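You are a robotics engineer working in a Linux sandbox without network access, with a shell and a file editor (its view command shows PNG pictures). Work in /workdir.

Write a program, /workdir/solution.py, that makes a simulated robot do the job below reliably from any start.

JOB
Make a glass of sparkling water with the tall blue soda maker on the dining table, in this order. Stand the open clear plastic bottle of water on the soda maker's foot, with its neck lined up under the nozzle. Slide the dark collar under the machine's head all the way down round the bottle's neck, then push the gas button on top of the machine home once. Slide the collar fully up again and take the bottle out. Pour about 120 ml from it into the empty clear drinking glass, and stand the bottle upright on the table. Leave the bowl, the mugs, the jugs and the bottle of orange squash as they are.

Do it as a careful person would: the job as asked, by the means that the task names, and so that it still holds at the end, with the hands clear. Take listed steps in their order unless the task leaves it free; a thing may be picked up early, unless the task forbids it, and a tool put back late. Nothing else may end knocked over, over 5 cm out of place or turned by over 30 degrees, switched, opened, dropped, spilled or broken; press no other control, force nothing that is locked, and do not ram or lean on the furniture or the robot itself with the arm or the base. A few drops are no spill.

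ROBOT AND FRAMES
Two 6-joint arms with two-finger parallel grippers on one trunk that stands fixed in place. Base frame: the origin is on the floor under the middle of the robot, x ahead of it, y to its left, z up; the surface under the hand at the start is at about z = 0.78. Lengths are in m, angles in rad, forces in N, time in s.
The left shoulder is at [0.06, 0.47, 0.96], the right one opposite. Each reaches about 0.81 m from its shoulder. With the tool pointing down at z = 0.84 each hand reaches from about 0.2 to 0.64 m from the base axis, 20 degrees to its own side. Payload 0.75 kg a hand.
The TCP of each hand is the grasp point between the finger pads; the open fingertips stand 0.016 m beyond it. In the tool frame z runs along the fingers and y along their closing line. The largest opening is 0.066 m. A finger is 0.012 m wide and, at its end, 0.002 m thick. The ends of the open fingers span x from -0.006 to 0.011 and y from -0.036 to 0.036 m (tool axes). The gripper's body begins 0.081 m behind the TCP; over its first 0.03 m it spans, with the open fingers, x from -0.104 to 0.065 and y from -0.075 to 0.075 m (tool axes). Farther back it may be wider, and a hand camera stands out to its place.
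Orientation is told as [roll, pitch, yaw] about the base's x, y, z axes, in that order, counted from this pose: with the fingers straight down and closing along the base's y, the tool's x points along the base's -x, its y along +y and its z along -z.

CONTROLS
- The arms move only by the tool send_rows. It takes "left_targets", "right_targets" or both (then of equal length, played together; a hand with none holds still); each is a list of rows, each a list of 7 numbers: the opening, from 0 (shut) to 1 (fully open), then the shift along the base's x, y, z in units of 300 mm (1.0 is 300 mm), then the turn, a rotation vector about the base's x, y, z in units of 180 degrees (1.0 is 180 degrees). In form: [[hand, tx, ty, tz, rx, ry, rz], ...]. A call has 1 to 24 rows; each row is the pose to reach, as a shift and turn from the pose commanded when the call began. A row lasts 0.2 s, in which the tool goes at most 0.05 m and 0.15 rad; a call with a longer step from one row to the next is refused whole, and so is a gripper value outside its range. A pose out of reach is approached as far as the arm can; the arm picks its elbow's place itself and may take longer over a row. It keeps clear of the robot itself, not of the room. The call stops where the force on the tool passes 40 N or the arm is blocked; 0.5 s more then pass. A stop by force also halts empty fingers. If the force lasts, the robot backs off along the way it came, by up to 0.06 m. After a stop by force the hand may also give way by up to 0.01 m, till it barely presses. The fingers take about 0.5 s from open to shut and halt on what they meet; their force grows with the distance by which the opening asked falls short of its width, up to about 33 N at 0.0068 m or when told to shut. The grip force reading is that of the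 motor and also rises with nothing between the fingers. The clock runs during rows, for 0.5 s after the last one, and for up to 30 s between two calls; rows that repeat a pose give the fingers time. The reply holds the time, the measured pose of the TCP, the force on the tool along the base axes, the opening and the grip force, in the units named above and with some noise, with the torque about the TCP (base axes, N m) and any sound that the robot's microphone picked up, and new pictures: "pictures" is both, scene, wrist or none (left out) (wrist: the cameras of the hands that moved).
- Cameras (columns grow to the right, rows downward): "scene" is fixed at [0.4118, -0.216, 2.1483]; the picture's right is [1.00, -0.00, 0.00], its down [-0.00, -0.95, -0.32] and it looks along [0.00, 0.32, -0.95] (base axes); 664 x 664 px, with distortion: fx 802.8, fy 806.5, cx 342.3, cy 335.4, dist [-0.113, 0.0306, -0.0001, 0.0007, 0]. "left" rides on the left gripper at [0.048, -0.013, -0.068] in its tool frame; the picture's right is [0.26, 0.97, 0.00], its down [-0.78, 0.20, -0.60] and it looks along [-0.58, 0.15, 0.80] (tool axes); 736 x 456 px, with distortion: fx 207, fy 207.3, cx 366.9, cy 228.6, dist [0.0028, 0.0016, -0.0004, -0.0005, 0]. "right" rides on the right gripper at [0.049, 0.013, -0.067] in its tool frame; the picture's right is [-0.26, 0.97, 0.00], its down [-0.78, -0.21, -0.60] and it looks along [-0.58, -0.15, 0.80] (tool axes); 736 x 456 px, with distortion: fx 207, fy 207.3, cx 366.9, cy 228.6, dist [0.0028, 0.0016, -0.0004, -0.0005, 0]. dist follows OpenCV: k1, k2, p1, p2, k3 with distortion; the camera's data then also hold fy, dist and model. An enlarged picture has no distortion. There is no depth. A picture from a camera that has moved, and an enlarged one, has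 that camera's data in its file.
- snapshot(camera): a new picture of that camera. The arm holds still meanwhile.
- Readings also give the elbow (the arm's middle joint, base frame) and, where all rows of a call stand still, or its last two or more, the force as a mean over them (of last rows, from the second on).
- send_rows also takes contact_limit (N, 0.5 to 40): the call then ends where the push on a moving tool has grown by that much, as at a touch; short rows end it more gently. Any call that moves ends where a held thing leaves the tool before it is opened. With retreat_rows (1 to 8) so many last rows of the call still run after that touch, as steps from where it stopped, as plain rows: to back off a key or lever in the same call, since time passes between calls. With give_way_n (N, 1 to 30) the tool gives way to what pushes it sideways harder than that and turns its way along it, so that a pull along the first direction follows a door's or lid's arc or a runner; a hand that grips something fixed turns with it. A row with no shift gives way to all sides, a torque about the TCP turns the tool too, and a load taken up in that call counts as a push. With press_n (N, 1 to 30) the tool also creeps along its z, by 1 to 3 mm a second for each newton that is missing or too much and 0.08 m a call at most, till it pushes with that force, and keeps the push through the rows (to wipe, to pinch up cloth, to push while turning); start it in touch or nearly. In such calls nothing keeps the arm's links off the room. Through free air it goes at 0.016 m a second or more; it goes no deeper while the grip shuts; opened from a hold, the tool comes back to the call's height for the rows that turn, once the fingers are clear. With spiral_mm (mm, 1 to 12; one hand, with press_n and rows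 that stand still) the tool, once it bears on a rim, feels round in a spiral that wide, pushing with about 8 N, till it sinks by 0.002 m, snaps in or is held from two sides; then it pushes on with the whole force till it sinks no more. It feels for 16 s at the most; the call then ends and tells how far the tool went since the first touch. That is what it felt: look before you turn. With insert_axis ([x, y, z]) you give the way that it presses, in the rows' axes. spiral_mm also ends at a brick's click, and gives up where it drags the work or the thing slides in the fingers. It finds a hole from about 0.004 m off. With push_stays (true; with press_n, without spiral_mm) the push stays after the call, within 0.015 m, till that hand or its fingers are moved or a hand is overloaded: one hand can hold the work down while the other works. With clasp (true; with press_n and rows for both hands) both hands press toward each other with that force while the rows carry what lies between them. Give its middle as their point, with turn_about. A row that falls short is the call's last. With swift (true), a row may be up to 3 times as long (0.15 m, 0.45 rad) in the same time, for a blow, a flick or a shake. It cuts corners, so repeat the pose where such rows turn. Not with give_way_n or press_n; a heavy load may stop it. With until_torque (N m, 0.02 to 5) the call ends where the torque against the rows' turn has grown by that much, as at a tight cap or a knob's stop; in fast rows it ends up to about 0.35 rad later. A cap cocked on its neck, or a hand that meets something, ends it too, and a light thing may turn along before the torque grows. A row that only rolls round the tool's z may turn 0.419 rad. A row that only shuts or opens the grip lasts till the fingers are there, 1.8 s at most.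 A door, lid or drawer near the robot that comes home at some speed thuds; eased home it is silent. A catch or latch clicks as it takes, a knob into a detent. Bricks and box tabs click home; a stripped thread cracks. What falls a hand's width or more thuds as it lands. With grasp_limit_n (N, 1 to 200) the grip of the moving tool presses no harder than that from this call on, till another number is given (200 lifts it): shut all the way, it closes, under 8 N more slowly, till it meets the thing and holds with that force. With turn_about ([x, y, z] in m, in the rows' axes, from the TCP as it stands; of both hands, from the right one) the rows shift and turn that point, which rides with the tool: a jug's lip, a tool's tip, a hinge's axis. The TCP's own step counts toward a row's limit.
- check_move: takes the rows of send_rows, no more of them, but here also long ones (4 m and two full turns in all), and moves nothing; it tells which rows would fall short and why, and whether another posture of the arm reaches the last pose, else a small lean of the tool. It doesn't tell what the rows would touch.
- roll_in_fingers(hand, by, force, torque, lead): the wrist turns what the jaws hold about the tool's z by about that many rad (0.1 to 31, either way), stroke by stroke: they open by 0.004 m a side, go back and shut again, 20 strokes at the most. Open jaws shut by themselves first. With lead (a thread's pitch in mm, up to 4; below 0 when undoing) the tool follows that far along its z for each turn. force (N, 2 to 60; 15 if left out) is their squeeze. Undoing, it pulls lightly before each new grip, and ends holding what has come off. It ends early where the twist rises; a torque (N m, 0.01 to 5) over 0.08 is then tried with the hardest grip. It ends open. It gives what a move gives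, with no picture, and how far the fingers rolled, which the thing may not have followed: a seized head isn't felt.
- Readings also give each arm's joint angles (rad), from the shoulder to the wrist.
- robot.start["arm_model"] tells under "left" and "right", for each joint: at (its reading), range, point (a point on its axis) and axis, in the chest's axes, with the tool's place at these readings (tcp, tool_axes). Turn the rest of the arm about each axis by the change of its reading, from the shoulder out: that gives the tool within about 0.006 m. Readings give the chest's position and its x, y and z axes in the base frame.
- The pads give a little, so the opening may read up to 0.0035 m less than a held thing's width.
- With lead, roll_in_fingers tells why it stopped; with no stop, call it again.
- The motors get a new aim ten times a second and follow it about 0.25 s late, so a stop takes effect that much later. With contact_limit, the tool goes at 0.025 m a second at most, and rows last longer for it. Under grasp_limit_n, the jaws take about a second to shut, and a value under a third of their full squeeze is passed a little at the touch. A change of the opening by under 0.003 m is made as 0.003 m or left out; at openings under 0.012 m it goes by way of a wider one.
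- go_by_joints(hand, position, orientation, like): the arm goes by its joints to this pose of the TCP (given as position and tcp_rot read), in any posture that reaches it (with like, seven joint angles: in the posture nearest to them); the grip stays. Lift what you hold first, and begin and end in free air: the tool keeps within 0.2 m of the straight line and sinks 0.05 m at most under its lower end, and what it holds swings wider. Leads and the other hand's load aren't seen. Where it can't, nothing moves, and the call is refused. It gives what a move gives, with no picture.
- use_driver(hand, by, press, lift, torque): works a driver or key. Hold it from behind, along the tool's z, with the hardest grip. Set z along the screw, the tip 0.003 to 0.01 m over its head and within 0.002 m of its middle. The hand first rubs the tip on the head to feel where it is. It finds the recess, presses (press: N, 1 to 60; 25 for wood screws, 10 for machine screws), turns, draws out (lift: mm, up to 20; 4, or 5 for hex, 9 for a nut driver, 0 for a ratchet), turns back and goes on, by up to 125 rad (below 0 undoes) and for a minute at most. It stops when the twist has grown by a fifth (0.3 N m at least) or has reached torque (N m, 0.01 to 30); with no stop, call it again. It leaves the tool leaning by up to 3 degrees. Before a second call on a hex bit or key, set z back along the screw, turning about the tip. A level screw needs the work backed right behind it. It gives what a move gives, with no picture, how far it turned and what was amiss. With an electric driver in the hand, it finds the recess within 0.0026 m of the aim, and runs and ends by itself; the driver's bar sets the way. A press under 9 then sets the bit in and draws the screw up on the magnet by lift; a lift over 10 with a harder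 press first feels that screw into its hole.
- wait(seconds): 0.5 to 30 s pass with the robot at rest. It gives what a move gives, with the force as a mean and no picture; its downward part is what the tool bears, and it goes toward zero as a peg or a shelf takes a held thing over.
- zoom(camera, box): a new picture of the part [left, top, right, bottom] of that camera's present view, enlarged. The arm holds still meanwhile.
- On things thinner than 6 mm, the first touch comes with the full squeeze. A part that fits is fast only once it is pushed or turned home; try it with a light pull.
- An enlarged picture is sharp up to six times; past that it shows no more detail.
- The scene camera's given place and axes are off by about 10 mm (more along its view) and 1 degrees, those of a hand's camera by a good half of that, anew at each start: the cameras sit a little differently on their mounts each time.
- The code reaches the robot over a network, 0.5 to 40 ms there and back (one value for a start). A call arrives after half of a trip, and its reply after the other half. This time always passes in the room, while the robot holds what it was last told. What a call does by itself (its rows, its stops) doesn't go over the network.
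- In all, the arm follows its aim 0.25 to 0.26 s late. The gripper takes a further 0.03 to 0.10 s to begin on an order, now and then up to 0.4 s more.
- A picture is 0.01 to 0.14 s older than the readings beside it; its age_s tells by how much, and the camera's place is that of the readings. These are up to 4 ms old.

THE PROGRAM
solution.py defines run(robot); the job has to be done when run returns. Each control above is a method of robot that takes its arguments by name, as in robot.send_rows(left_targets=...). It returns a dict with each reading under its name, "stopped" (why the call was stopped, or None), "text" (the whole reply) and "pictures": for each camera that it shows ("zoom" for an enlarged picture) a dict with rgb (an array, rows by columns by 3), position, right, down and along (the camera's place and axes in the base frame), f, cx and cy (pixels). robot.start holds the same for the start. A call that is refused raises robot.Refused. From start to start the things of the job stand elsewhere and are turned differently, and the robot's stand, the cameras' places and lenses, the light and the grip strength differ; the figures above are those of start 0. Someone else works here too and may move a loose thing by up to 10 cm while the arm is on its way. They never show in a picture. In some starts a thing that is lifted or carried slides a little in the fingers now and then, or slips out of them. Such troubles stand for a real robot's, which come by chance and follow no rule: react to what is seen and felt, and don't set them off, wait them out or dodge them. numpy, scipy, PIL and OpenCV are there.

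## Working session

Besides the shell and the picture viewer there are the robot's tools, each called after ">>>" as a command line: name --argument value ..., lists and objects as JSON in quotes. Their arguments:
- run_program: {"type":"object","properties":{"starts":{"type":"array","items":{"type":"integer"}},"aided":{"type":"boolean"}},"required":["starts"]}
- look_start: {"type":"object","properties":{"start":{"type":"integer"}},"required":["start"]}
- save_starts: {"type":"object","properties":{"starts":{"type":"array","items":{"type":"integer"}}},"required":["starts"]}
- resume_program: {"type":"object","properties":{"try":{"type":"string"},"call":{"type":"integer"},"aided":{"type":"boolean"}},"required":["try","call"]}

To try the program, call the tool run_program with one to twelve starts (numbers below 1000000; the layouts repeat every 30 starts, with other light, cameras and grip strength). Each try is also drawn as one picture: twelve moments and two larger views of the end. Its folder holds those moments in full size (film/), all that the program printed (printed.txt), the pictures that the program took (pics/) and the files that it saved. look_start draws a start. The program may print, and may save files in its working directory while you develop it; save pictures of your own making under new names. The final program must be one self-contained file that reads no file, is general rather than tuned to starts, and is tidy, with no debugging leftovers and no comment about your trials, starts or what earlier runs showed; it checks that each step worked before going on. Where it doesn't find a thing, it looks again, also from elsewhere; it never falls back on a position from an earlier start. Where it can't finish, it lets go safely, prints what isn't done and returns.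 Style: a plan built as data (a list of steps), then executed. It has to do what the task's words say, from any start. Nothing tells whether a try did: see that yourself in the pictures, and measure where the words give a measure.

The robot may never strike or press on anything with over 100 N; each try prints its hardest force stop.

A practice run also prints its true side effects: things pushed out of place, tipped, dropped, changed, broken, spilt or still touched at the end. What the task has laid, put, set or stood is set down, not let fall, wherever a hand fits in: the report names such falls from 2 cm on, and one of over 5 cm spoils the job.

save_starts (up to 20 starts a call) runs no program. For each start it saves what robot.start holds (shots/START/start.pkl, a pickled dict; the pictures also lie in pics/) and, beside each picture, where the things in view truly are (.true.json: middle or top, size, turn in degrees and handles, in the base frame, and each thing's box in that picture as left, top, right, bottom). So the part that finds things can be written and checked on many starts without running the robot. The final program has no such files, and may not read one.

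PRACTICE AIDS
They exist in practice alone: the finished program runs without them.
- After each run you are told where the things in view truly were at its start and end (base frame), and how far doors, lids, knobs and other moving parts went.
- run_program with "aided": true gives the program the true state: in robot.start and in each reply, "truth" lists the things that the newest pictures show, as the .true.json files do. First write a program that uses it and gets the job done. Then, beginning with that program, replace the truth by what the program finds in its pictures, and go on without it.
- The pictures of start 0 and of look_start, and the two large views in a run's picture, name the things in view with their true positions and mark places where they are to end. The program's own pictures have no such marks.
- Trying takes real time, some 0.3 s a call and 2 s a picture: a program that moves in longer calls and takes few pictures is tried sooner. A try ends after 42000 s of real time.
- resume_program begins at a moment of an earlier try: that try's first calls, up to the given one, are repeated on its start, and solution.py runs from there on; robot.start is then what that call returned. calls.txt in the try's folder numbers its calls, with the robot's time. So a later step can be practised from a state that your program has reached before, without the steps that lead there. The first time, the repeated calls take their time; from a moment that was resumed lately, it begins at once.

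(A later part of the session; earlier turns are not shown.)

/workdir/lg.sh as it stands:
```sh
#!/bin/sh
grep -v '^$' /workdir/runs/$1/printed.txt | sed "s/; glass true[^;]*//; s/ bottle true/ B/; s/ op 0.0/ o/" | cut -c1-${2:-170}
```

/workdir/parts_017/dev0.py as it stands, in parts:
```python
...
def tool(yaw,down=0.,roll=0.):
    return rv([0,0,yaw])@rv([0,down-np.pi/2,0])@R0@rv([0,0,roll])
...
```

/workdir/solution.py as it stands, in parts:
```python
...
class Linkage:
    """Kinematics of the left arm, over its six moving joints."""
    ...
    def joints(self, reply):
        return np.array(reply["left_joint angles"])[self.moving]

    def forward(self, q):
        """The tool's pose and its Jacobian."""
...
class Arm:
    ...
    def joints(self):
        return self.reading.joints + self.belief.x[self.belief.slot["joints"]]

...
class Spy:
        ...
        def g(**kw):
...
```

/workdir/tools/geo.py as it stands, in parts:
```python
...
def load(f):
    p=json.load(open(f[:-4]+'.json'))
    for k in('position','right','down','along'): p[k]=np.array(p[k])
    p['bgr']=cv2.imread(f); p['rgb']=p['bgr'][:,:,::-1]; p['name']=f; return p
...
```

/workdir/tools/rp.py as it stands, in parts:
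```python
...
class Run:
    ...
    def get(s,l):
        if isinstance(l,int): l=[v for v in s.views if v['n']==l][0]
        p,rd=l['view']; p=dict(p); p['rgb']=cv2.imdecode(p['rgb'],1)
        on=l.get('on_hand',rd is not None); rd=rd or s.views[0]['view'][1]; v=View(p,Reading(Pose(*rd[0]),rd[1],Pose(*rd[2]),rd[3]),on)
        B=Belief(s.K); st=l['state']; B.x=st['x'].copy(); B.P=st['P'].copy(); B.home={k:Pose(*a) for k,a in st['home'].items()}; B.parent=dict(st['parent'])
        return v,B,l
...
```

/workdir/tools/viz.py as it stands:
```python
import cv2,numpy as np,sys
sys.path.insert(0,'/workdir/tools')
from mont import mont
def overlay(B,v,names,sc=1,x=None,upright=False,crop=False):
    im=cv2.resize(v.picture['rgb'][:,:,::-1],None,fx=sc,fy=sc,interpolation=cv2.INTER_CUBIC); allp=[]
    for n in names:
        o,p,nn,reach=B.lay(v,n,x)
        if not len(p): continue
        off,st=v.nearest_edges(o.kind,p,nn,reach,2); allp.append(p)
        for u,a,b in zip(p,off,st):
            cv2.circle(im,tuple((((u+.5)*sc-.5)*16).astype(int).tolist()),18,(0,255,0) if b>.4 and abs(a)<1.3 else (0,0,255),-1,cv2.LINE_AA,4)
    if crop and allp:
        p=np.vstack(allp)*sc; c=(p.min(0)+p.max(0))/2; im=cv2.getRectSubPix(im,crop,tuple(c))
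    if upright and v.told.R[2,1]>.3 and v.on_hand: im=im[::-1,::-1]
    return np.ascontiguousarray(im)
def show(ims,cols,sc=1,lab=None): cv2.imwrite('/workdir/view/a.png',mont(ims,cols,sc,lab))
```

```bash
cd /workdir; ./lg.sh 022_start7 200 | sed -n '345,420p'; ls runs/022_start7; python3 - <<'E'
import pickle
L=pickle.load(open('/workdir/runs/022_start7/log.pkl','rb'))['log']
last=None
for l in L:
    if l['k']=='view':
        t=l['truth'].get("soda maker's seat")
        if t:
            k=tuple(t['top'])
            if k!=last: print(l['n'],t['n'],k,l['by']); last=k
E
```

```text
348 t419 move<settle<carry<stand_bottle [-196.0, 138.4, 241.7] F[-1, -2, 8] pitch 1.2 roll 1.8 o348
349 t421 move<carry<stand_bottle [-183.2, 33.2, 241.4] F[-8, 9, -2] pitch 1.2 roll 1.5 o348
   350 look ('bottle',) -> 1.0 [0.85, 0.69] base [-174.3, 22.7, 28.8] held [-0.5, -0.6, -1.6] [-0.3, -1.9] lean [-1.9, 1.7] B [-177.0, 32.0, 143.0] tilt 2 err [-1.1, -6.0, -0.3]; collar 0.0007/0.0025
351 t424 move<carry<stand_bottle [-172.6, -70.8, 243.9] F[-8, 10, -3] pitch 1.7 roll 2.2 o348
   352 look ('bottle',) -> 1.0 [0.91, 0.76] base [-173.9, -67.1, 27.3] held [-0.9, -0.5, -1.1] [-0.5, -0.9] lean [0.5, -0.9] B [-175.0, -64.0, 146.0] tilt 0 err [2.0, -4.7, -4.7]; collar 0.0007/0.0025
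353 t426 move<carry<stand_bottle [-160.9, -176.0, 243.9] F[-8, 13, -3] pitch 1.0 roll 2.1 o348
   354 look ('bottle',) -> 1.0 [1.0, 0.71] base [-164.7, -177.0, 26.1] held [-1.1, -0.3, -1.0] [-0.5, -0.9] lean [0.5, 0.1] B [-168.0, -172.0, 151.0] tilt 1 err [4.3, -4.7, -10.9]; collar 0.0007/0.002
355 t429 move<carry<stand_bottle [-149.2, -279.5, 243.2] F[-9, 16, -3] pitch 0.8 roll 1.5 o348
   356 look ('bottle',) -> 1.0 [0.0, 0.7] base [-148.5, -280.2, 25.8] held [-0.6, -0.1, -1.5] [-0.5, -1.4] lean [-0.5, 0.4] B [-159.0, -279.0, 157.0] tilt 1 err [9.6, -0.2, -17.2]; collar 0.0007/0.002
357 t430 move<settle<set_down<stand_bottle [-151.0, -280.1, 222.5] F[2, -3, 2] pitch 0.7 roll 1.4 o348
   358 look ('bottle',) -> 1.0 [0.0, 0.75] base [-150.6, -281.0, 5.3] held [-0.8, -0.1, -1.0] [-0.4, -1.2] lean [-0.3, 0.4] B [-159.0, -280.0, 137.0] tilt 1 err [7.8, -0.1, -17.7]; collar 0.0007/0.002
359 t432 move<set_down<stand_bottle [-151.2, -280.5, 219.7] F[4, -2, 3] pitch 0.7 roll 1.4 o348
360 t432 move<push<set_down<stand_bottle [-151.7, -280.2, 218.7] F[1, -3, 3] pitch 0.6 roll 1.4 o348
361 t433 push<set_down<stand_bottle [-152.2, -279.9, 215.0] F[2, -2, 3] pitch 0.6 roll 1.4 o348
362 t434 push<set_down<stand_bottle [-152.2, -279.6, 210.4] F[2, -3, 2] pitch 0.7 roll 1.4 o348
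363 t435 push<set_down<stand_bottle [-152.1, -280.0, 205.2] F[1, -1, 2] pitch 0.7 roll 1.5 o348
364 t436 push<set_down<stand_bottle [-152.3, -280.0, 202.5] F[2, -3, 3] pitch 0.6 roll 1.4 o348
365 t437 push<set_down<stand_bottle [-152.5, -279.8, 199.0] F[1, -3, 3] pitch 0.6 roll 1.4 o348
366 t438 push<set_down<stand_bottle [-152.8, -279.6, 199.0] F[0, 0, 5] pitch 0.2 roll 1.2 o348
367 t439 set_grip<let_go<set_down<stand_bottle [-152.8, -279.6, 199.0] F[0, 0, 0] pitch 0.1 roll 1.2 o348
368 t440 set_grip<let_go<set_down<stand_bottle [-152.9, -279.6, 198.8] F[-1, 0, 1] pitch 0.2 roll 1.2 o659
369 t442 move<glide<let_go<set_down<stand_bottle [-164.5, -264.4, 197.7] F[8, -15, -6] pitch 0.3 roll 1.3 o659
370 t443 move<glide<let_go<set_down<stand_bottle [-175.4, -247.4, 198.5] F[8, -14, -7] pitch 0.2 roll 1.3 o659
371 t444 move<glide<let_go<set_down<stand_bottle [-186.3, -229.3, 198.4] F[8, -14, -6] pitch 0.1 roll 1.3 o659
   372 look ('bottle',) -> 0.0 [0.25, 0.22] base [-152.0, -281.4, 0.6] B [-159.0, -283.0, 114.0] tilt 0 err [7.0, 1.7, 0.6]; collar 0.0007/0.0025
373 t446 move<let_go<set_down<stand_bottle [-242.2, -145.1, 197.1] F[5, -12, -8] pitch 0.2 roll 1.3 o659
374 t448 swing<rise<stand_bottle [-335.5, -12.8, 342.2] F[8, -10, 2] pitch 3.9 roll 4.1 o659
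   375 locate ('bottle',) -> 1.0 [0.58, 0.59, 0.16] base [-181.7, -286.3, 0.7] B [-159.0, -283.0, 114.0] tilt 0 err [-22.7, -3.1, 0.7]; collar 0.0007/0.0025
Done: stand the bottle on the table.
   376 locate ('glass',) -> 1.0 [0.46, 0.36, 0.82] B [-159.0, -283.0, 114.0] tilt 0 err [-22.7, -3.1, 0.7]; collar 0.0007/0.0025
378 t451 swing<rise<AFTER [-233.2, 110.3, 368.2] F[-7, 2, -9] pitch 34.9 roll 35.0 o659
379 t453 move<AFTER [-296.0, 142.3, 186.9] F[-2, 3, 8] pitch 50.4 roll 50.5 o659
   380 look () -> 1.0 [0.8] B [-159.0, -283.0, 114.0] tilt 0 err [-22.9, -2.9, 0.7]; collar 0.0007/0.0025
382 t455 swing<rise<AFTER [-195.1, 256.1, 367.2] F[-7, -1, -9] pitch 35.1 roll 35.0 o659
calls.txt
film
film.png
log.pkl
pics
printed.txt
solution.py
0 0 (0.59, 0.2, 0.795) _job
198 198 (0.562, 0.202, 0.795) look<confirm<slide_collar
228 228 (0.561, 0.201, 0.795) look<confirm<slide_collar
```

```bash
cd /workdir; ./lg.sh 022_start7 150 | sed -n '88,190p'
```

```text
98 t87 move<settle<set_down<seat_bottle [0.7, -1.8, 239.1] F[-12, 8, -1] pitch 1.3 roll 1.0 o351
   99 look ('bottle',) -> 1.0 [0.94, 0.67] base [-0.9, -0.3, 21.0] held [0.2, -0.3, -1.3] [0.3, -1.0] lean [0.1, -0.3] B [-1.0, 0.0, 133.0] tilt 1 err
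100 t89 move<set_down<seat_bottle [0.7, -1.8, 237.0] F[2, 0, 5] pitch 0.9 roll 0.7 o351
101 t90 move<push<set_down<seat_bottle [0.4, -2.6, 237.1] F[0, 0, 5] pitch 0.4 roll 0.6 o351
102 t90 push<set_down<seat_bottle [0.7, -2.3, 236.9] F[0, -1, 6] pitch -0.1 roll 0.6 o351
103 t91 set_grip<let_go<set_down<seat_bottle [0.9, -2.0, 236.9] F[0, 0, 2] pitch -0.1 roll 0.5 o348
104 t93 set_grip<let_go<set_down<seat_bottle [0.8, -2.0, 236.7] F[-1, -1, 2] pitch -0.1 roll 0.5 o659
105 t94 move<glide<let_go<set_down<seat_bottle [-25.6, 11.2, 238.5] F[13, -8, -7] pitch -0.4 roll 0.7 o659
106 t96 move<glide<let_go<set_down<seat_bottle [-53.5, 25.2, 234.6] F[13, -8, -6] pitch -0.0 roll 0.3 o659
   107 look ('bottle',) -> 1.0 [0.68, 0.67] base [-0.2, 0.2, 15.4] B [0.0, 1.0, 130.0] tilt 0 err [-0.2, -0.6, -0.6]; collar 0.0007/-0.0000
108 t98 move<let_go<set_down<seat_bottle [-142.5, 71.6, 231.6] F[10, -7, -10] pitch -0.5 roll 0.4 o659
Done: stand the bottle under the nozzle.
109 t102 move<go<slide_collar [-149.1, 50.5, 341.7] F[2, 0, -12] pitch -0.7 roll 87.5 o659
110 t103 move<go<slide_collar [-149.4, 49.4, 344.0] F[2, 1, -12] pitch -0.7 roll 90.2 o659
   111 look ('bottle',) -> 1.0 [0.8, 0.57] base [-0.5, 0.6, 15.3] B [0.0, 1.0, 130.0] tilt 0 err [-0.5, -0.2, -0.7]; collar 0.0007/-0.0000
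112 t104 move<go<reach_tab<slide_collar [-147.7, 49.9, 337.8] F[-11, 4, -4] pitch 0.6 roll 90.3 o659
113 t106 set_grip<reach_tab<slide_collar [-146.7, 50.4, 337.0] F[-6, 5, -1] pitch 0.8 roll 90.2 o359
   114 look ('collar',) -> 1.0 [0.81, 0.68] B [0.0, 1.0, 130.0] tilt 0 err [-0.3, -0.1, -0.7]; collar 0.0007/-0.0000
115 t108 move<settle<reach_tab<slide_collar [-96.5, 21.3, 340.8] F[-9, 8, -3] pitch 0.2 roll 90.4 o359
   116 look ('collar',) -> 1.0 [0.84, 0.8] B [0.0, 1.0, 130.0] tilt 0 err [-0.2, -0.1, -0.7]; collar 0.0007/-0.0001
117 t109 move<glide<reach_tab<slide_collar [-84.5, 15.0, 340.7] F[-10, 8, -1] pitch 0.1 roll 90.2 o359
118 t110 move<glide<reach_tab<slide_collar [-74.0, 6.8, 341.2] F[-13, 6, -3] pitch -0.2 roll 90.2 o359
119 t111 move<glide<reach_tab<slide_collar [-61.3, -0.6, 342.2] F[-17, 11, -4] pitch -0.0 roll 89.4 o359
120 t112 move<settle<reach_tab<slide_collar [-62.0, -0.5, 341.5] F[14, -10, 0] pitch 0.1 roll 89.8 o359
121 t114 set_grip<slide_collar [-62.8, -0.2, 340.5] F[14, -8, 0] pitch -0.0 roll 89.9 o065
122 t115 move<push<drive_tab<slide_collar [-62.7, -0.1, 340.4] F[0, -1, 6] pitch -0.0 roll 90.0 o065
123 t116 push<drive_tab<slide_collar [-62.8, 0.0, 340.1] F[10, -5, 13] pitch -1.4 roll 90.3 o065
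124 t118 push<drive_tab<slide_collar [-63.0, 0.3, 337.8] F[13, -5, 17] pitch -2.4 roll 90.2 o065
125 t119 push<drive_tab<slide_collar [-63.1, 0.1, 328.4] F[14, -7, 16] pitch -2.5 roll 90.2 o065
126 t120 push<drive_tab<slide_collar [-63.2, 0.1, 318.3] F[14, -6, 18] pitch -2.5 roll 90.2 o065
127 t121 push<drive_tab<slide_collar [-63.0, -0.0, 309.0] F[13, -5, 16] pitch -2.5 roll 90.1 o065
128 t122 push<drive_tab<slide_collar [-63.1, -0.1, 299.3] F[11, -7, 16] pitch -2.5 roll 90.3 o065
129 t123 push<drive_tab<slide_collar [-62.8, 0.1, 289.7] F[5, -4, 16] pitch -2.6 roll 90.2 o065
130 t124 push<drive_tab<slide_collar [-63.1, 0.2, 279.6] F[3, -2, 17] pitch -2.6 roll 90.2 o065
131 t126 push<drive_tab<slide_collar [-63.2, 0.1, 269.8] F[4, -2, 16] pitch -2.6 roll 90.1 o065
132 t127 push<drive_tab<slide_collar [-63.0, -0.0, 259.9] F[-4, 4, 18] pitch -2.6 roll 90.1 o065
133 t128 push<drive_tab<slide_collar [-63.1, -0.2, 255.9] F[-6, 5, 17] pitch -2.6 roll 90.0 o065
134 t128 push<drive_tab<slide_collar [-63.3, -0.2, 249.7] F[-7, 4, 16] pitch -2.6 roll 90.0 o065
135 t129 push<drive_tab<slide_collar [-63.2, -0.1, 244.7] F[-6, 2, 16] pitch -2.9 roll 90.2 o065
136 t130 push<drive_tab<slide_collar [-63.3, -0.1, 244.5] F[-2, 0, 19] pitch -3.6 roll 90.2 o067
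137 t131 push<drive_tab<slide_collar [-63.2, -0.1, 244.4] F[-7, 3, 22] pitch -4.2 roll 90.2 o067
138 t133 set_grip<slide_collar [-63.4, -0.2, 244.6] F[-4, 0, 1] pitch -4.0 roll 90.3 o067
139 t134 set_grip<slide_collar [-63.5, -0.2, 244.4] F[0, -2, 2] pitch -4.0 roll 90.3 o367
140 t136 move<slide_collar [-112.7, 30.9, 243.8] F[10, -8, -8] pitch 0.3 roll 89.7 o367
   141 look ('collar',) -> 1.0 [0.65, 0.86] B [0.0, 1.0, 130.0] tilt 0 err [0.4, -0.5, -0.7]; collar 0.095/0.0938
142 t138 move<slide_collar [-156.8, 55.2, 247.5] F[11, -7, -5] pitch -0.0 roll 89.4 o367
Done: slide the collar down.
143 t142 move<go<push_button [-168.8, 87.0, 396.1] F[2, -1, -10] pitch 0.0 roll 2.9 o367
144 t143 move<go<push_button [-169.4, 87.5, 400.1] F[2, -2, -10] pitch 0.1 roll 0.4 o367
145 t144 set_grip<push_button [-169.5, 87.8, 401.2] F[4, -3, -6] pitch 0.1 roll 0.3 o
146 t146 swing<push_button [-115.8, 68.8, 518.1] F[-10, 6, -14] pitch 26.4 roll 25.9 o
   147 look () -> 1.0 [0.83] B [0.0, 1.0, 130.0] tilt 0 err [0.3, -0.4, -0.7]; collar 0.095/0.0937
148 t149 move<push_button [9.2, 2.4, 505.2] F[-21, 10, -20] pitch 27.6 roll 26.8 o
   149 look () -> 1.0 [1.0] B [0.0, 1.0, 130.0] tilt 0 err [0.1, -0.3, -0.7]; collar 0.095/0.0936
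150 t150 move<settle<push_button [12.5, 4.2, 491.6] F[25, -14, 18] pitch 27.6 roll 26.5 o
151 t151 move<settle<push_button [9.9, 5.2, 495.2] F[24, -13, 18] pitch 26.8 roll 25.7 o
152 t152 move<push<push_button [10.2, 4.9, 493.2] F[24, -12, 18] pitch 26.7 roll 25.6 o
153 t153 push<push_button [9.9, 5.3, 489.3] F[24, -12, 18] pitch 26.8 roll 25.7 o
154 t154 push<push_button [10.1, 5.5, 485.8] F[24, -13, 17] pitch 26.7 roll 25.6 o
155 t155 push<push_button [10.2, 5.4, 482.3] F[22, -12, 16] pitch 26.7 roll 25.6 o
156 t156 push<push_button [9.9, 5.7, 478.0] F[22, -12, 16] pitch 26.8 roll 25.7 o
157 t157 push<push_button [9.8, 6.2, 476.6] F[23, -11, 16] pitch 26.5 roll 25.4 o
158 t158 push<push_button [9.0, 6.7, 475.1] F[21, -11, 15] pitch 26.2 roll 25.1 o
159 t159 push<push_button [8.1, 6.3, 473.6] F[19, -11, 15] pitch 25.9 roll 24.8 o !! None ['heard: click']
160 t160 push<push_button [5.3, 7.5, 472.5] F[17, -9, 17] pitch 25.0 roll 24.0 o
161 t162 wait<push_button [5.2, 7.8, 472.5] F[16, -9, 14] pitch 24.9 roll 23.9 o
162 t163 move<push_button [11.8, 3.5, 514.4] F[-12, 7, -8] pitch 27.1 roll 26.0 o
163 t165 move<push_button [-113.5, 65.5, 526.6] F[11, -8, 13] pitch 26.4 roll 25.4 o
164 t167 swing<rise<push_button [-225.5, 120.0, 340.3] F[9, -6, 4] pitch 4.9 roll 4.1 o
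Done: push the gas button.
165 t172 move<go<reach_tab<slide_collar [-150.8, 53.4, 246.2] F[-11, 5, 2] pitch 11.8 roll 86.6 o
166 t173 move<go<reach_tab<slide_collar [-148.0, 51.1, 244.6] F[-9, 4, 1] pitch 11.9 roll 88.7 o
167 t174 set_grip<reach_tab<slide_collar [-147.5, 51.0, 244.4] F[-7, 5, 2] pitch 11.9 roll 89.2 o359
   168 look ('collar',) -> 1.0 [0.75, 0.79] B [0.0, 1.0, 130.0] tilt 0 err [0.1, -0.3, -0.7]; collar 0.095/0.0938
169 t176 move<settle<reach_tab<slide_collar [-96.8, 20.9, 247.6] F[-10, 8, -1] pitch 11.6 roll 90.9 o359
170 t177 move<settle<reach_tab<slide_collar [-95.8, 19.4, 246.8] F[-9, 7, -2] pitch 12.2 roll 90.3 o359
   171 look ('collar',) -> 1.0 [0.62, 0.71] B [0.0, 1.0, 130.0] tilt 0 err [0.1, -0.3, -0.7]; collar 0.095/0.0940
172 t179 move<glide<reach_tab<slide_collar [-84.4, 13.7, 247.4] F[-11, 6, 0] pitch 11.9 roll 90.0 o359
173 t180 move<glide<reach_tab<slide_collar [-72.3, 6.4, 247.4] F[-11, 8, 0] pitch 11.9 roll 89.9 o359
174 t180 move<glide<reach_tab<slide_collar [-62.6, -0.9, 247.5] F[-12, 7, 0] pitch 11.7 roll 90.4 o359
175 t182 set_grip<slide_collar [-61.7, -1.9, 250.4] F[-6, 4, 3] pitch 11.6 roll 89.8 o089
176 t183 move<push<drive_tab<slide_collar [-61.8, -2.0, 250.6] F[-2, 3, -13] pitch 11.6 roll 89.4 o086
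177 t184 push<drive_tab<slide_collar [-61.6, -2.1, 250.8] F[-2, 1, -17] pitch 12.8 roll 88.9 o092
178 t186 push<drive_tab<slide_collar [-59.6, -2.0, 260.2] F[12, -5, -10] pitch 10.2 roll 89.1 o081
179 t187 push<drive_tab<slide_collar [-59.3, -2.4, 269.8] F[11, -5, -9] pitch 7.0 roll 89.6 o07
180 t189 push<drive_tab<slide_collar [-59.0, -2.7, 279.4] F[11, -5, -10] pitch 3.8 roll 89.5 o065
181 t190 push<drive_tab<slide_collar [-59.2, -2.5, 289.1] F[9, -5, -9] pitch 1.0 roll 89.4 o065
182 t191 push<drive_tab<slide_collar [-59.7, -2.6, 296.9] F[6, -4, -9] pitch -1.4 roll 89.5 o065
183 t193 push<drive_tab<slide_collar [-60.0, -2.8, 304.2] F[0, 0, -12] pitch -3.5 roll 89.5 o067
184 t194 push<drive_tab<slide_collar [-60.6, -2.8, 312.3] F[-5, 1, -12] pitch -5.7 roll 89.5 o073
185 t195 push<drive_tab<slide_collar [-61.4, -3.1, 319.9] F[-11, 5, -14] pitch -7.9 roll 89.7 o078
186 t196 push<drive_tab<slide_collar [-60.3, -2.9, 327.0] F[-9, 4, -16] pitch -9.3 roll 89.9 o084
187 t198 push<drive_tab<slide_collar [-60.6, -3.1, 333.5] F[-10, 6, -14] pitch -10.7 roll 90.1 o089
188 t198 push<drive_tab<slide_collar [-60.2, -3.0, 339.4] F[-10, 6, -14] pitch -11.9 roll 90.2 o095
189 t199 push<drive_tab<slide_collar [-60.1, -2.9, 344.1] F[-10, 6, -14] pitch -13.0 roll 90.2 o1
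190 t200 push<drive_tab<slide_collar [-59.4, -1.7, 344.7] F[-8, 6, -15] pitch -13.2 roll 89.8 o1
191 t201 push<drive_tab<slide_collar [-58.0, 0.5, 346.6] F[-12, 11, -18] pitch -13.8 roll 89.3 o103
192 t202 push<drive_tab<slide_collar [-57.5, 0.4, 352.2] F[-15, 12, -16] pitch -15.0 roll 89.3 o119
193 t203 push<drive_tab<slide_collar [-57.2, 0.5, 355.3] F[-13, 12, -17] pitch -15.7 roll 89.2 o124
194 t204 push<drive_tab<slide_collar [-57.7, -0.0, 359.5] F[-14, 11, -17] pitch -16.6 roll 89.2 o132
195 t205 set_grip<slide_collar [-57.4, 0.1, 359.1] F[2, 0, -5] pitch -16.6 roll 89.4 o132
196 t207 set_grip<slide_collar [-59.1, -1.6, 359.9] F[0, -2, -4] pitch -16.8 roll 89.2 o362
197 t209 move<slide_collar [-114.5, 29.5, 340.6] F[11, -8, -3] pitch -0.1 roll 89.8 o362
```

```bash
cd /workdir; ./lg.sh 022_start6 260 | sed -n '1,90p' | cut -c1-230
```

```text
   3 locate ('bottle',) -> 0.0 [0.99, 0.82, 0.47, 0.48, 0.47] collar 0.0006/-0.0000
   4 locate ('bottle',) -> 0.0 [0.23, 0.22, 0.48] collar 0.0006/-0.0000
   5 locate ('bottle',) -> 0.0 [0.1, 0.1, 0.12] collar 0.0006/-0.0000
6 t7 swing<rise<views<find<survey [-200.6, 269.6, 340.2] F[10, 1, 4] pitch 5.0 roll 5.0 o66
7 t10 swing<rise<views<find<survey [-322.2, 10.4, 397.5] F[-6, 9, -11] pitch 70.4 roll 70.4 o66
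   9 locate ('bottle',) -> 1.0 [0.5, 0.5, 0.5] base [-66.1, -299.5, -0.0] B [-64.0, -295.0, 114.0] tilt 0 err [-2.1, -4.6, -0.0]; collar 0.0006/-0.0000
   11 locate ('glass',) -> 0.0 [0.57, 0.42, 0.34] B [-64.0, -295.0, 114.0] tilt 0 err [-2.1, -4.6, -0.0]; collar 0.0006/-0.0000
   12 locate ('glass',) -> 1.0 [0.83, 0.83, 0.83] B [-64.0, -295.0, 114.0] tilt 0 err [-2.0, -4.1, 0.1]; collar 0.0006/-0.0000
13 t15 swing<rise<survey [-234.2, 115.2, 340.3] F[9, -5, 4] pitch 4.6 roll 4.6 o66
   14 look () -> 1.0 [0.86] B [-64.0, -295.0, 114.0] tilt 0 err [-2.0, -5.1, 0.1]; collar 0.0006/-0.0000
Done: find the soda maker, the bottle and the glass.
   15 locate ('bottle',) -> 1.0 [0.52, 0.52, 0.52] base [-65.9, -299.7, 0.1] B [-64.0, -295.0, 114.0] tilt 0 err [-1.8, -4.8, 0.1]; collar 0.0006/-0.0000
16 t17 swing<rise<go<reach_neck<pick_up<seat_bottle [-237.7, 104.0, 342.0] F[10, -5, 1] pitch 4.1 roll 5.7 o66
17 t18 swing<rise<go<reach_neck<pick_up<seat_bottle [-318.1, 10.2, 342.0] F[4, -2, -1] pitch 4.2 roll 5.9 o66
18 t21 move<go<reach_neck<pick_up<seat_bottle [-171.8, -178.3, 215.4] F[-8, 9, 4] pitch 0.4 roll 2.7 o66
19 t22 move<settle<reach_neck<pick_up<seat_bottle [-166.2, -175.6, 217.0] F[-8, 7, 4] pitch -0.3 roll 3.1 o66
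   20 locate ('bottle',) -> 1.0 [0.53, 0.52, 0.53] base [-65.8, -299.6, 0.1] B [-64.0, -295.0, 114.0] tilt 0 err [-1.8, -4.7, 0.1]; collar 0.0006/-0.0000
   21 look ('bottle',) -> 1.0 [0.95, 0.74] base [-67.9, -300.3, 0.1] B [-64.0, -295.0, 114.0] tilt 0 err [-3.9, -5.3, 0.1]; collar 0.0006/-0.0000
22 t24 move<settle<reach_neck<pick_up<seat_bottle [-111.8, -243.7, 217.8] F[-10, 14, 2] pitch -0.0 roll 3.0 o66
23 t25 move<settle<reach_neck<pick_up<seat_bottle [-111.1, -246.6, 218.4] F[-12, 12, 2] pitch 0.0 roll 2.8 o66
   24 locate ('bottle',) -> 1.0 [0.54, 0.0, 0.54] base [-67.8, -300.3, 0.1] B [-64.0, -295.0, 114.0] tilt 0 err [-3.8, -5.4, 0.1]; collar 0.0006/-0.0000
   25 look ('bottle',) -> 1.0 [0.0, 0.79] base [-67.9, -300.1, 0.1] B [-64.0, -295.0, 114.0] tilt 0 err [-3.9, -5.2, 0.1]; collar 0.0006/-0.0000
26 t27 move<glide<reach_neck<pick_up<seat_bottle [-97.6, -265.3, 217.2] F[-11, 14, 2] pitch -0.3 roll 2.8 o66
27 t28 move<glide<reach_neck<pick_up<seat_bottle [-82.3, -282.3, 218.3] F[-13, 15, 3] pitch -0.1 roll 3.2 o66
28 t29 move<glide<reach_neck<pick_up<seat_bottle [-67.6, -299.4, 218.7] F[-14, 17, 3] pitch 0.2 roll 3.1 o66
   29 look ('bottle',) -> 1.0 [0.0, 0.79] base [-68.0, -299.8, 0.1] B [-64.0, -295.0, 114.0] tilt 0 err [-4.0, -4.9, 0.1]; collar 0.0006/-0.0000
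30 t31 move<settle<reach_neck<pick_up<seat_bottle [-67.1, -299.4, 217.0] F[15, -18, -7] pitch -0.1 roll 3.9 o66
31 t32 set_grip<pick_up<seat_bottle [-67.5, -299.0, 216.9] F[15, -15, -1] pitch 0.1 roll 3.9 o35
32 t34 move<pick_up<seat_bottle [-66.7, -302.0, 218.8] F[8, -8, -14] pitch 2.0 roll 4.7 o35
   33 look ('bottle',) -> 1.0 [0.0, 0.77] base [-72.0, -296.7, 1.8] held [-0.9, 0.2, -0.9] [0.3, -0.3] lean [1.3, -1.2] B [-65.0, -295.0, 116.0] tilt 2 err [-4.4, -4.1, -0.3]; collar 0.0006/-0.0000
   34 locate ('glass',) -> 1.0 [0.79, 0.78, 0.78] held [-0.9, 0.2, -0.9] [0.3, -0.3] lean [1.3, -1.2] B [-65.0, -295.0, 116.0] tilt 2 err [-4.4, -4.0, -0.2]; collar 0.0006/-0.0000
35 t36 move<settle<carry<seat_bottle [-70.0, -300.6, 218.0] F[-10, 12, -1] pitch 1.9 roll 4.1 o35 !! stopped in row 5 (left hand): the force on the tool passed its limit at 40 N (the readings are from after the stop); the commande
Trying to stand the bottle under the nozzle: stopped in row 5 (left hand): the force on the tool passed its limit at 40 N (the readings are from after the stop); the commanded pose is now the measured one.
   36 look ('bottle',) -> 1.0 [0.0, 0.76] base [-70.6, -296.4, 0.6] held [-0.6, 0.3, -1.2] [0.1, -1.2] lean [0.0, -0.8] B [-66.0, -294.0, 115.0] tilt 1 err [-4.5, -4.0, -0.4]; collar 0.0006/-0.0000
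   37 look ('bottle',) -> 1.0 [0.0, 0.73] base [-69.0, -296.8, 0.3] held [-0.3, 0.4, -1.4] [-0.1, -1.7] lean [-0.4, -0.6] B [-66.0, -294.0, 115.0] tilt 1 err [-3.9, -4.1, -0.7]; collar 0.0006/-0.0000
   38 look ('bottle',) -> 1.0 [0.0, 0.76] base [-68.4, -296.9, 0.2] held [-0.2, 0.4, -1.5] [-0.2, -1.8] lean [-0.6, -0.6] B [-66.0, -294.0, 115.0] tilt 1 err [-3.6, -4.1, -0.8]; collar 0.0006/-0.0000
   39 look ('bottle',) -> 1.0 [0.0, 0.76] base [-67.6, -297.1, 0.0] held [0.0, 0.4, -1.6] [-0.4, -2.0] lean [-0.8, -0.5] B [-66.0, -294.0, 115.0] tilt 1 err [-3.2, -4.1, -1.0]; collar 0.0006/-0.0000
40 t41 move<set_down<recover [-67.0, -301.7, 227.5] F[4, -3, -16] pitch 1.1 roll 3.7 o35
41 t42 move<push<set_down<recover [-66.5, -302.5, 233.6] F[-6, 7, -4] pitch 0.2 roll 3.4 o35
42 t43 push<set_down<recover [-66.7, -302.7, 235.2] F[-4, 3, -1] pitch -0.3 roll 3.3 o35
43 t44 set_grip<let_go<set_down<recover [-66.6, -302.9, 235.1] F[-11, 13, -6] pitch -0.2 roll 3.4 o35
44 t46 set_grip<let_go<set_down<recover [-66.4, -303.5, 240.0] F[-4, 4, -3] pitch -0.8 roll 3.1 o66
45 t47 move<glide<let_go<set_down<recover [-76.3, -288.9, 258.8] F[16, -18, -4] pitch -2.9 roll 3.6 o66
46 t48 move<glide<let_go<set_down<recover [-92.6, -270.5, 240.4] F[14, -16, -6] pitch -0.7 roll 3.3 o66
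47 t50 move<glide<let_go<set_down<recover [-104.9, -256.6, 240.0] F[14, -15, -4] pitch -0.5 roll 2.7 o66
   48 look ('bottle',) -> 1.0 [0.0, 0.89] base [-61.0, -303.4, 0.1] B [-59.0, -301.0, 114.0] tilt 0 err [-2.0, -2.4, 0.1]; collar 0.0006/-0.0000
49 t52 move<let_go<set_down<recover [-168.8, -178.5, 241.5] F[10, -12, -5] pitch -0.2 roll 2.3 o66
50 t53 swing<rise<recover [-319.5, 6.7, 342.6] F[8, -8, 1] pitch 4.2 roll 5.7 o66
51 t54 swing<rise<recover [-232.1, 115.6, 341.0] F[9, -5, 3] pitch 4.3 roll 5.9 o66
   52 look () -> 1.0 [0.88] B [-59.0, -301.0, 114.0] tilt 0 err [-2.1, -2.4, 0.1]; collar 0.0006/-0.0000
   53 locate ('bottle',) -> 1.0 [0.53, 0.54, 0.54] base [-62.9, -306.0, 0.1] B [-59.0, -301.0, 114.0] tilt 0 err [-3.9, -5.0, 0.1]; collar 0.0006/-0.0000
54 t56 swing<rise<go<reach_neck<pick_up<seat_bottle [-234.9, 117.0, 337.0] F[0, 2, -7] pitch 4.4 roll 6.3 o66
55 t57 swing<rise<go<reach_neck<pick_up<seat_bottle [-320.8, 10.9, 339.5] F[-4, 7, -3] pitch 4.4 roll 6.1 o66
56 t60 move<go<reach_neck<pick_up<seat_bottle [-166.7, -186.1, 217.2] F[-8, 10, 2] pitch -0.1 roll 3.2 o66
57 t61 move<settle<reach_neck<pick_up<seat_bottle [-165.3, -183.4, 217.5] F[9, -11, -8] pitch 0.1 roll 3.2 o66
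   58 locate ('bottle',) -> 1.0 [0.54, 0.54, 0.54] base [-62.9, -306.2, 0.1] B [-59.0, -301.0, 114.0] tilt 0 err [-3.8, -5.2, 0.1]; collar 0.0006/-0.0000
   59 look ('bottle',) -> 1.0 [0.8, 0.75] base [-62.4, -304.9, 0.1] B [-59.0, -301.0, 114.0] tilt 0 err [-3.4, -3.9, 0.1]; collar 0.0006/-0.0000
60 t64 move<settle<reach_neck<pick_up<seat_bottle [-103.9, -247.6, 217.8] F[-11, 13, 2] pitch -0.2 roll 3.0 o66
61 t65 move<settle<reach_neck<pick_up<seat_bottle [-104.7, -249.6, 216.7] F[-11, 12, 2] pitch 0.3 roll 3.6 o66
62 t66 move<settle<reach_neck<pick_up<seat_bottle [-107.5, -250.4, 219.4] F[12, -14, -6] pitch -0.1 roll 3.1 o66
63 t67 move<settle<reach_neck<pick_up<seat_bottle [-109.0, -251.8, 217.0] F[-10, 12, 2] pitch -0.1 roll 2.8 o66
64 t68 move<settle<reach_neck<pick_up<seat_bottle [-107.2, -250.8, 215.8] F[-12, 12, 2] pitch 0.3 roll 3.1 o66
   65 locate ('bottle',) -> 1.0 [0.54, 0.02, 0.53] base [-62.4, -304.9, 0.1] B [-59.0, -301.0, 114.0] tilt 0 err [-3.3, -4.0, 0.1]; collar 0.0006/-0.0000
   66 look ('bottle',) -> 1.0 [0.0, 0.75] base [-62.3, -304.7, 0.1] B [-59.0, -301.0, 114.0] tilt 0 err [-3.2, -3.8, 0.1]; collar 0.0006/-0.0000
67 t70 move<glide<reach_neck<pick_up<seat_bottle [-90.0, -267.6, 218.4] F[-13, 14, 3] pitch -0.0 roll 3.2 o66
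68 t71 move<glide<reach_neck<pick_up<seat_bottle [-75.2, -286.1, 218.7] F[-12, 16, 2] pitch 0.1 roll 3.0 o66
69 t72 move<glide<reach_neck<pick_up<seat_bottle [-63.0, -304.4, 217.2] F[-14, 18, 2] pitch 0.0 roll 3.1 o66
   70 look ('bottle',) -> 1.0 [0.0, 0.71] base [-62.2, -304.4, 0.1] B [-59.0, -301.0, 114.0] tilt 0 err [-3.1, -3.5, 0.1]; collar 0.0006/-0.0000
71 t73 move<settle<reach_neck<pick_up<seat_bottle [-62.8, -305.9, 220.7] F[17, -17, -7] pitch -0.3 roll 3.5 o66
72 t74 move<settle<reach_neck<pick_up<seat_bottle [-63.9, -306.2, 218.9] F[15, -19, -6] pitch 0.1 roll 2.8 o66
73 t75 move<settle<reach_neck<pick_up<seat_bottle [-62.5, -304.5, 219.1] F[13, -17, -5] pitch -0.0 roll 3.7 o66
74 t77 set_grip<pick_up<seat_bottle [-62.0, -303.9, 219.1] F[12, -15, 0] pitch -0.1 roll 4.2 o35
75 t79 move<pick_up<seat_bottle [-59.3, -304.8, 221.5] F[11, -12, -19] pitch 1.8 roll 4.8 o35
   76 look ('bottle',) -> 1.0 [0.0, 0.76] base [-62.5, -301.0, 2.4] held [1.1, 0.0, -1.3] [-0.7, -0.8] lean [0.6, -0.7] B [-58.0, -299.0, 116.0] tilt 2 err [-3.3, -3.4, 0.4]; collar 0.0006/-0.0000
   77 locate ('glass',) -> 1.0 [0.84, 0.85, 0.85] held [1.1, 0.0, -1.3] [-0.7, -0.8] lean [0.6, -0.7] B [-58.0, -299.0, 116.0] tilt 2 err [-3.2, -3.4, 0.4]; collar 0.0006/-0.0000
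78 t81 move<settle<carry<seat_bottle [-60.9, -304.7, 220.2] F[-4, 4, 1] pitch 2.6 roll 5.2 o35 !! stopped in row 5 (left hand): the force on the tool passed its limit at 40 N (the readings are from after the stop); the commanded p
Trying to stand the bottle under the nozzle: stopped in row 5 (left hand): the force on the tool passed its limit at 40 N (the readings are from after the stop); the commanded pose is now the measured one.
   79 look ('bottle',) -> 1.0 [0.0, 0.76] base [-64.2, -300.0, 1.1] held [1.2, 0.1, -1.4] [-0.7, -1.5] lean [0.6, -0.9] B [-59.0, -298.0, 115.0] tilt 2 err [-4.0, -3.8, 0.1]; collar 0.0006/-0.0000
   80 look ('bottle',) -> 1.0 [0.0, 0.76] base [-63.6, -300.2, 1.0] held [1.3, 0.1, -1.7] [-0.8, -1.7] lean [0.4, -0.8] B [-59.0, -298.0, 115.0] tilt 2 err [-3.8, -3.8, -0.1]; collar 0.0006/-0.0000
   81 look ('bottle',) -> 1.0 [0.0, 0.76] base [-63.6, -300.4, 1.0] held [1.3, 0.1, -1.6] [-0.8, -1.7] lean [0.4, -0.8] B [-59.0, -298.0, 115.0] tilt 2 err [-3.7, -3.9, -0.1]; collar 0.0006/-0.0000
   82 look ('bottle',) -> 1.0 [0.0, 0.75] base [-63.7, -300.4, 1.0] held [1.3, 0.1, -1.6] [-0.8, -1.7] lean [0.4, -0.8] B [-59.0, -298.0, 115.0] tilt 2 err [-3.8, -3.9, -0.0]; collar 0.0006/-0.0000
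83 t85 move<set_down<recover [-59.9, -306.4, 229.4] F[3, -4, -16] pitch 1.6 roll 4.6 o35
84 t87 move<push<set_down<recover [-60.1, -306.7, 232.7] F[-11, 10, -5] pitch 1.1 roll 4.3 o35
85 t88 push<set_down<recover [-59.9, -306.9, 233.9] F[-7, 8, -3] pitch 0.8 roll 4.2 o35
86 t88 set_grip<let_go<set_down<recover [-59.9, -307.0, 233.7] F[-13, 14, -6] pitch 0.9 roll 4.2 o35
87 t90 set_grip<let_go<set_down<recover [-59.3, -307.5, 239.0] F[-7, 7, -4] pitch -0.0 roll 4.0 o66
88 t92 move<glide<let_go<set_down<recover [-77.2, -284.6, 260.6] F[15, -18, -3] pitch -2.1 roll 4.0 o66
89 t93 move<glide<let_go<set_down<recover [-98.5, -261.2, 238.3] F[13, -15, -5] pitch -0.0 roll 4.3 o66
   90 look ('bottle',) -> 1.0 [0.0, 0.87] base [-58.5, -306.0, 0.1] B [-56.0, -303.0, 114.0] tilt 0 err [-2.4, -3.0, 0.1]; collar 0.0006/-0.0000
91 t95 move<let_go<set_down<recover [-164.6, -183.1, 237.9] F[12, -11, -5] pitch 0.1 roll 4.6 o66
```

```bash
cd /workdir; cat tools/rp.py; cat > tools/t_tau.py <<'E'
import sys, pickle, numpy as np
sys.path.insert(0,'/workdir'); 
import solution as S
run=sys.argv[1]; a,b=map(int,sys.argv[2].split('-'))
D=pickle.load(open(f'/workdir/runs/{run}/log.pkl','rb'))
L=S.Linkage(D['start'])
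np.set_printoptions(precision=2,suppress=True,linewidth=200)
for l in D['log']:
    if l['k']!='view' and a<=l['n']<=b:
        r=l['r']; q=L.joints(r); t,J=L.forward(q)
        w=np.r_[r['left_ft_force'],r['left_ft_torque']]
        print(l['n'],l['by'][:30].ljust(30),'q',np.round(q,3),'tau',J.T@w,'F',np.round(w[:3]),'rows',len(l['kw'].get('left_targets',[])))
print(L.points, L.axes, L.tool.p, L.rest, L.limits)
E
python3 tools/t_tau.py 022_start6 22-50; python3 - <<'E'
import json,glob,numpy as np
for s in range(30):
    t=json.load(open(glob.glob(f'/workdir/shots/{s}/pics/*scene.true.json')[0]))
    t=t if isinstance(t,list) else t.get('things',t)
    d={x['name']:x for x in t}
    b=np.array(d['soda bottle']['centre']); g=np.array(d['juice glass']['centre']) if 'juice glass' in d else np.zeros(3)
    print(s,b[:2],round(np.hypot(b[0]-.06,b[1]-.47),3),'glass',g[:2],round(np.hypot(g[0]-.06,g[1]-.47),3), d["soda maker's seat"]['top'][:2] if "soda maker's seat" in d else '')
E
```

```text
"offline access to a run's logged views"
import sys,json,pickle,time,glob
sys.path.insert(0,'/workdir/tools')
exec(open('/workdir/parts/a_geom.py').read()+open('/workdir/parts/b_vision.py').read())
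from viz import *
np.set_printoptions(linewidth=200,suppress=True)
def mm(v): return np.round(np.asarray(v)*1000,1).tolist()
def dg(v): return np.round(np.degrees(v),1).tolist()
class Run:
    def __init__(s,name):
        s.dir=glob.glob(f'/workdir/runs/{name}*')[0]; L=pickle.load(open(s.dir+'/log.pkl','rb')); s.log=L['log']; s.start=L['start']; s.K=Linkage(s.start)
        s.views=[l for l in s.log if l['k']=='view']
    def get(s,l):
        if isinstance(l,int): l=[v for v in s.views if v['n']==l][0]
        p,rd=l['view']; p=dict(p); p['rgb']=cv2.imdecode(p['rgb'],1)
        on=l.get('on_hand',rd is not None); rd=rd or s.views[0]['view'][1]; v=View(p,Reading(Pose(*rd[0]),rd[1],Pose(*rd[2]),rd[3]),on)
        B=Belief(s.K); st=l['state']; B.x=st['x'].copy(); B.P=st['P'].copy(); B.home={k:Pose(*a) for k,a in st['home'].items()}; B.parent=dict(st['parent'])
        return v,B,l
def picture(f):
    p=json.load(open(f.replace('.png','.json'))); p['rgb']=cv2.imread(f)[:,:,::-1].copy(); return p
def start_of(s):
    r=pickle.load(open(f'/workdir/shots/{s}/start.pkl','rb')); T={t['name']:t for t in json.load(open(f'/workdir/shots/{s}/pics/000_scene.true.json'))['things']}
    K=Linkage(r); tool=tool_reading(r); q=K.joints(r); rd=Reading(tool,q,K.forward(q)[0].inverse()@tool,r['left_opening']); return r,T,K,rd
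if __name__=='__main__':
    R=Run(sys.argv[1]); ims=[];lab=[]; sc=float(sys.argv[3])
    for n in sys.argv[4:]:
        v,B,l=R.get(int(n)); names=[t for t in l['tag'] if t in B.home]
        sh=[round(float(B.observe(v,t,.3)),2) for t in names]
        ims.append(overlay(B,v,names,sc,upright=True)); lab.append(f'{n} {sh}')
    show(ims,int(sys.argv[2]),1,lab)
22 move<settle<reach_neck<pick_up q [ 0.85  0.61  1.59  0.04 -0.62  0.02] tau [-0.69 -2.44  1.68  0.1  -0.76 -0.02] F [-10.  14.   2.] rows 7
23 move<settle<reach_neck<pick_up q [ 0.86  0.61  1.58  0.04 -0.61  0.02] tau [ 0.29 -2.65  1.49  0.02 -0.84  0.03] F [-12.  12.   2.] rows 2
26 move<glide<reach_neck<pick_up< q [ 0.86  0.68  1.45  0.02 -0.56  0.03] tau [-0.61 -2.71  1.44  0.17 -0.82  0.05] F [-11.  14.   2.] rows 3
27 move<glide<reach_neck<pick_up< q [ 0.86  0.75  1.31  0.04 -0.48  0.02] tau [ 0.15 -2.91  1.31 -0.04 -0.82 -0.02] F [-13.  15.   3.] rows 3
28 move<glide<reach_neck<pick_up< q [ 0.86  0.82  1.16  0.03 -0.4   0.02] tau [-0.09 -3.21  1.07  0.03 -0.81  0.02] F [-14.  17.   3.] rows 3
30 move<settle<reach_neck<pick_up q [ 0.86  0.82  1.17  0.02 -0.4   0.04] tau [0.07 5.76 0.13 0.07 1.01 0.05] F [ 15. -18.  -7.] rows 4
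31 set_grip<pick_up<seat_bottle   q [ 0.86  0.81  1.17  0.03 -0.39  0.04] tau [-1.07  1.55 -2.21 -0.07  0.15 -0.17] F [ 15. -15.  -1.] rows 4
32 move<pick_up<seat_bottle       q [ 0.86  0.81  1.14  0.03 -0.33  0.04] tau [-0.94 10.18  4.77  0.04  2.25 -0.05] F [  8.  -8. -14.] rows 7
35 move<settle<carry<seat_bottle  q [ 0.86  0.81  1.17  0.02 -0.35  0.03] tau [-0.19  0.07  2.31 -0.05  0.21 -0.08] F [-10.  12.  -1.] rows 5
40 move<set_down<recover          q [ 0.86  0.81  1.14  0.04 -0.34  0.01] tau [-0.64 11.79  7.    0.09  3.15 -0.01] F [  4.  -3. -16.] rows 14
41 move<push<set_down<recover     q [ 0.86  0.8   1.13  0.04 -0.35  0.02] tau [0.35 2.93 3.43 0.03 1.27 0.05] F [-6.  7. -4.] rows 5
42 push<set_down<recover          q [ 0.86  0.8   1.13  0.04 -0.35  0.02] tau [ 0.84  0.89  1.52 -0.05  0.67  0.01] F [-4.  3. -1.] rows 2
43 set_grip<let_go<set_down<recov q [ 0.86  0.8   1.13  0.04 -0.35  0.02] tau [0.04 3.27 4.53 0.08 0.95 0.06] F [-11.  13.  -6.] rows 2
44 set_grip<let_go<set_down<recov q [ 0.86  0.8   1.13  0.04 -0.35  0.02] tau [0.51 2.06 2.28 0.04 0.9  0.06] F [-4.  4. -3.] rows 4
45 move<glide<let_go<set_down<rec q [ 0.86  0.72  1.24  0.05 -0.42  0.01] tau [-0.08  5.32 -0.22 -0.08  1.35 -0.08] F [ 16. -18.  -4.] rows 5
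46 move<glide<let_go<set_down<rec q [ 0.86  0.65  1.41  0.04 -0.48  0.02] tau [-0.12  5.51 -0.07 -0.03  1.45 -0.04] F [ 14. -16.  -6.] rows 4
47 move<glide<let_go<set_down<rec q [ 0.86  0.6   1.51  0.05 -0.53  0.  ] tau [-0.36  4.54 -0.72  0.04  1.2   0.01] F [ 14. -15.  -4.] rows 3
49 move<let_go<set_down<recover   q [ 0.86  0.33  1.98  0.03 -0.73  0.02] tau [-0.23  4.27 -0.66  0.08  1.36  0.04] F [ 10. -12.  -5.] rows 6
50 swing<rise<recover             q [ 0.86 -0.69  2.6   0.04 -0.25  0.02] tau [-0.23  0.97 -2.21  0.01 -0.76 -0.01] F [ 8. -8.  1.] rows 0
[[0.06 0.47 0.91]
 [0.06 0.47 0.96]
 [0.02 0.47 1.26]
 [0.21 0.47 1.33]
 [0.3  0.47 1.36]
 [0.3  0.47 1.25]] [[ 0.    0.   -1.  ]
 [ 0.    1.    0.  ]
 [ 0.    1.    0.  ]
 [-0.95  0.   -0.32]
 [ 0.    1.    0.  ]
 [ 0.01 -0.    1.  ]] [0.3  0.47 1.16] [ 0.   -0.33  1.58 -0.    1.9   0.  ] [[-3.05  3.05]
 [-1.82  1.22]
 [ 0.03  3.11]
 [-3.05  3.05]
 [-1.83  2.2 ]
 [-3.05  3.05]]
0 [ 0.362 -0.013] 0.57 glass [0.521 0.448] 0.462 [0.59, 0.2]
1 [0.35 0.02] 0.535 glass [0.437 0.345] 0.397 [0.59, 0.2]
2 [0.355 0.042] 0.52 glass [0.338 0.342] 0.306 [0.59, 0.2]
3 [0.402 0.005] 0.577 glass [0.382 0.353] 0.343 [0.59, 0.2]
4 [0.399 0.123] 0.485 glass [0.494 0.386] 0.442 [0.59, 0.2]
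5 [0.415 0.088] 0.521 glass [0.361 0.302] 0.345 [0.59, 0.2]
6 [ 0.526 -0.095] 0.732 glass [0.391 0.236] 0.405 [0.59, 0.2]
7 [ 0.39  -0.097] 0.656 glass [0.336 0.462] 0.276 [0.59, 0.2]
8 [0.47  0.021] 0.608 glass [0.335 0.461] 0.275 [0.59, 0.2]
9 [ 0.471 -0.087] 0.692 glass [0.392 0.394] 0.341 [0.59, 0.2]
10 [ 0.495 -0.121] 0.734 glass [0.444 0.412] 0.388 [0.59, 0.2]
11 [ 0.462 -0.025] 0.638 glass [0.424 0.411] 0.369 [0.59, 0.2]
12 [0.527 0.092] 0.601 glass [0.413 0.396] 0.361 [0.59, 0.25]
13 [0.4   0.077] 0.52 glass [0.35  0.435] 0.292 [0.59, 0.2]
14 [0.381 0.001] 0.568 glass [0.343 0.259] 0.353 [0.59, 0.2]
15 [0.346 0.047] 0.511 glass [0.326 0.349] 0.292 [0.59, 0.25]
16 [ 0.434 -0.045] 0.636 glass [0.407 0.322] 0.377 [0.59, 0.3]
17 [0.375 0.045] 0.529 glass [0.431 0.339] 0.393 [0.59, 0.3]
18 [ 0.451 -0.059] 0.658 glass [0.378 0.376] 0.332 [0.59, 0.2]
19 [ 0.368 -0.103] 0.651 glass [0.528 0.429] 0.47 [0.59, 0.2]
20 [0.344 0.104] 0.463 glass [0.492 0.397] 0.438 [0.59, 0.2]
21 [0.538 0.042] 0.642 glass [0.525 0.362] 0.477 [0.59, 0.2]
22 [ 0.528 -0.012] 0.672 glass [0.435 0.329] 0.401 [0.59, 0.2]
23 [0.354 0.065] 0.5 glass [0.446 0.415] 0.39 [0.59, 0.25]
24 [0.407 0.026] 0.564 glass [0.516 0.399] 0.461 [0.59, 0.2]
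25 [0.392 0.071] 0.519 glass [0.484 0.333] 0.446 [0.59, 0.2]
26 [ 0.481 -0.097] 0.706 glass [0.479 0.324] 0.444 [0.59, 0.2]
27 [0.355 0.085] 0.485 glass [0.453 0.443] 0.394 [0.59, 0.2]
28 [0.517 0.034] 0.632 glass [0.445 0.352] 0.403 [0.59, 0.2]
29 [0.425 0.112] 0.511 glass [0.543 0.393] 0.489 [0.59, 0.2]
```

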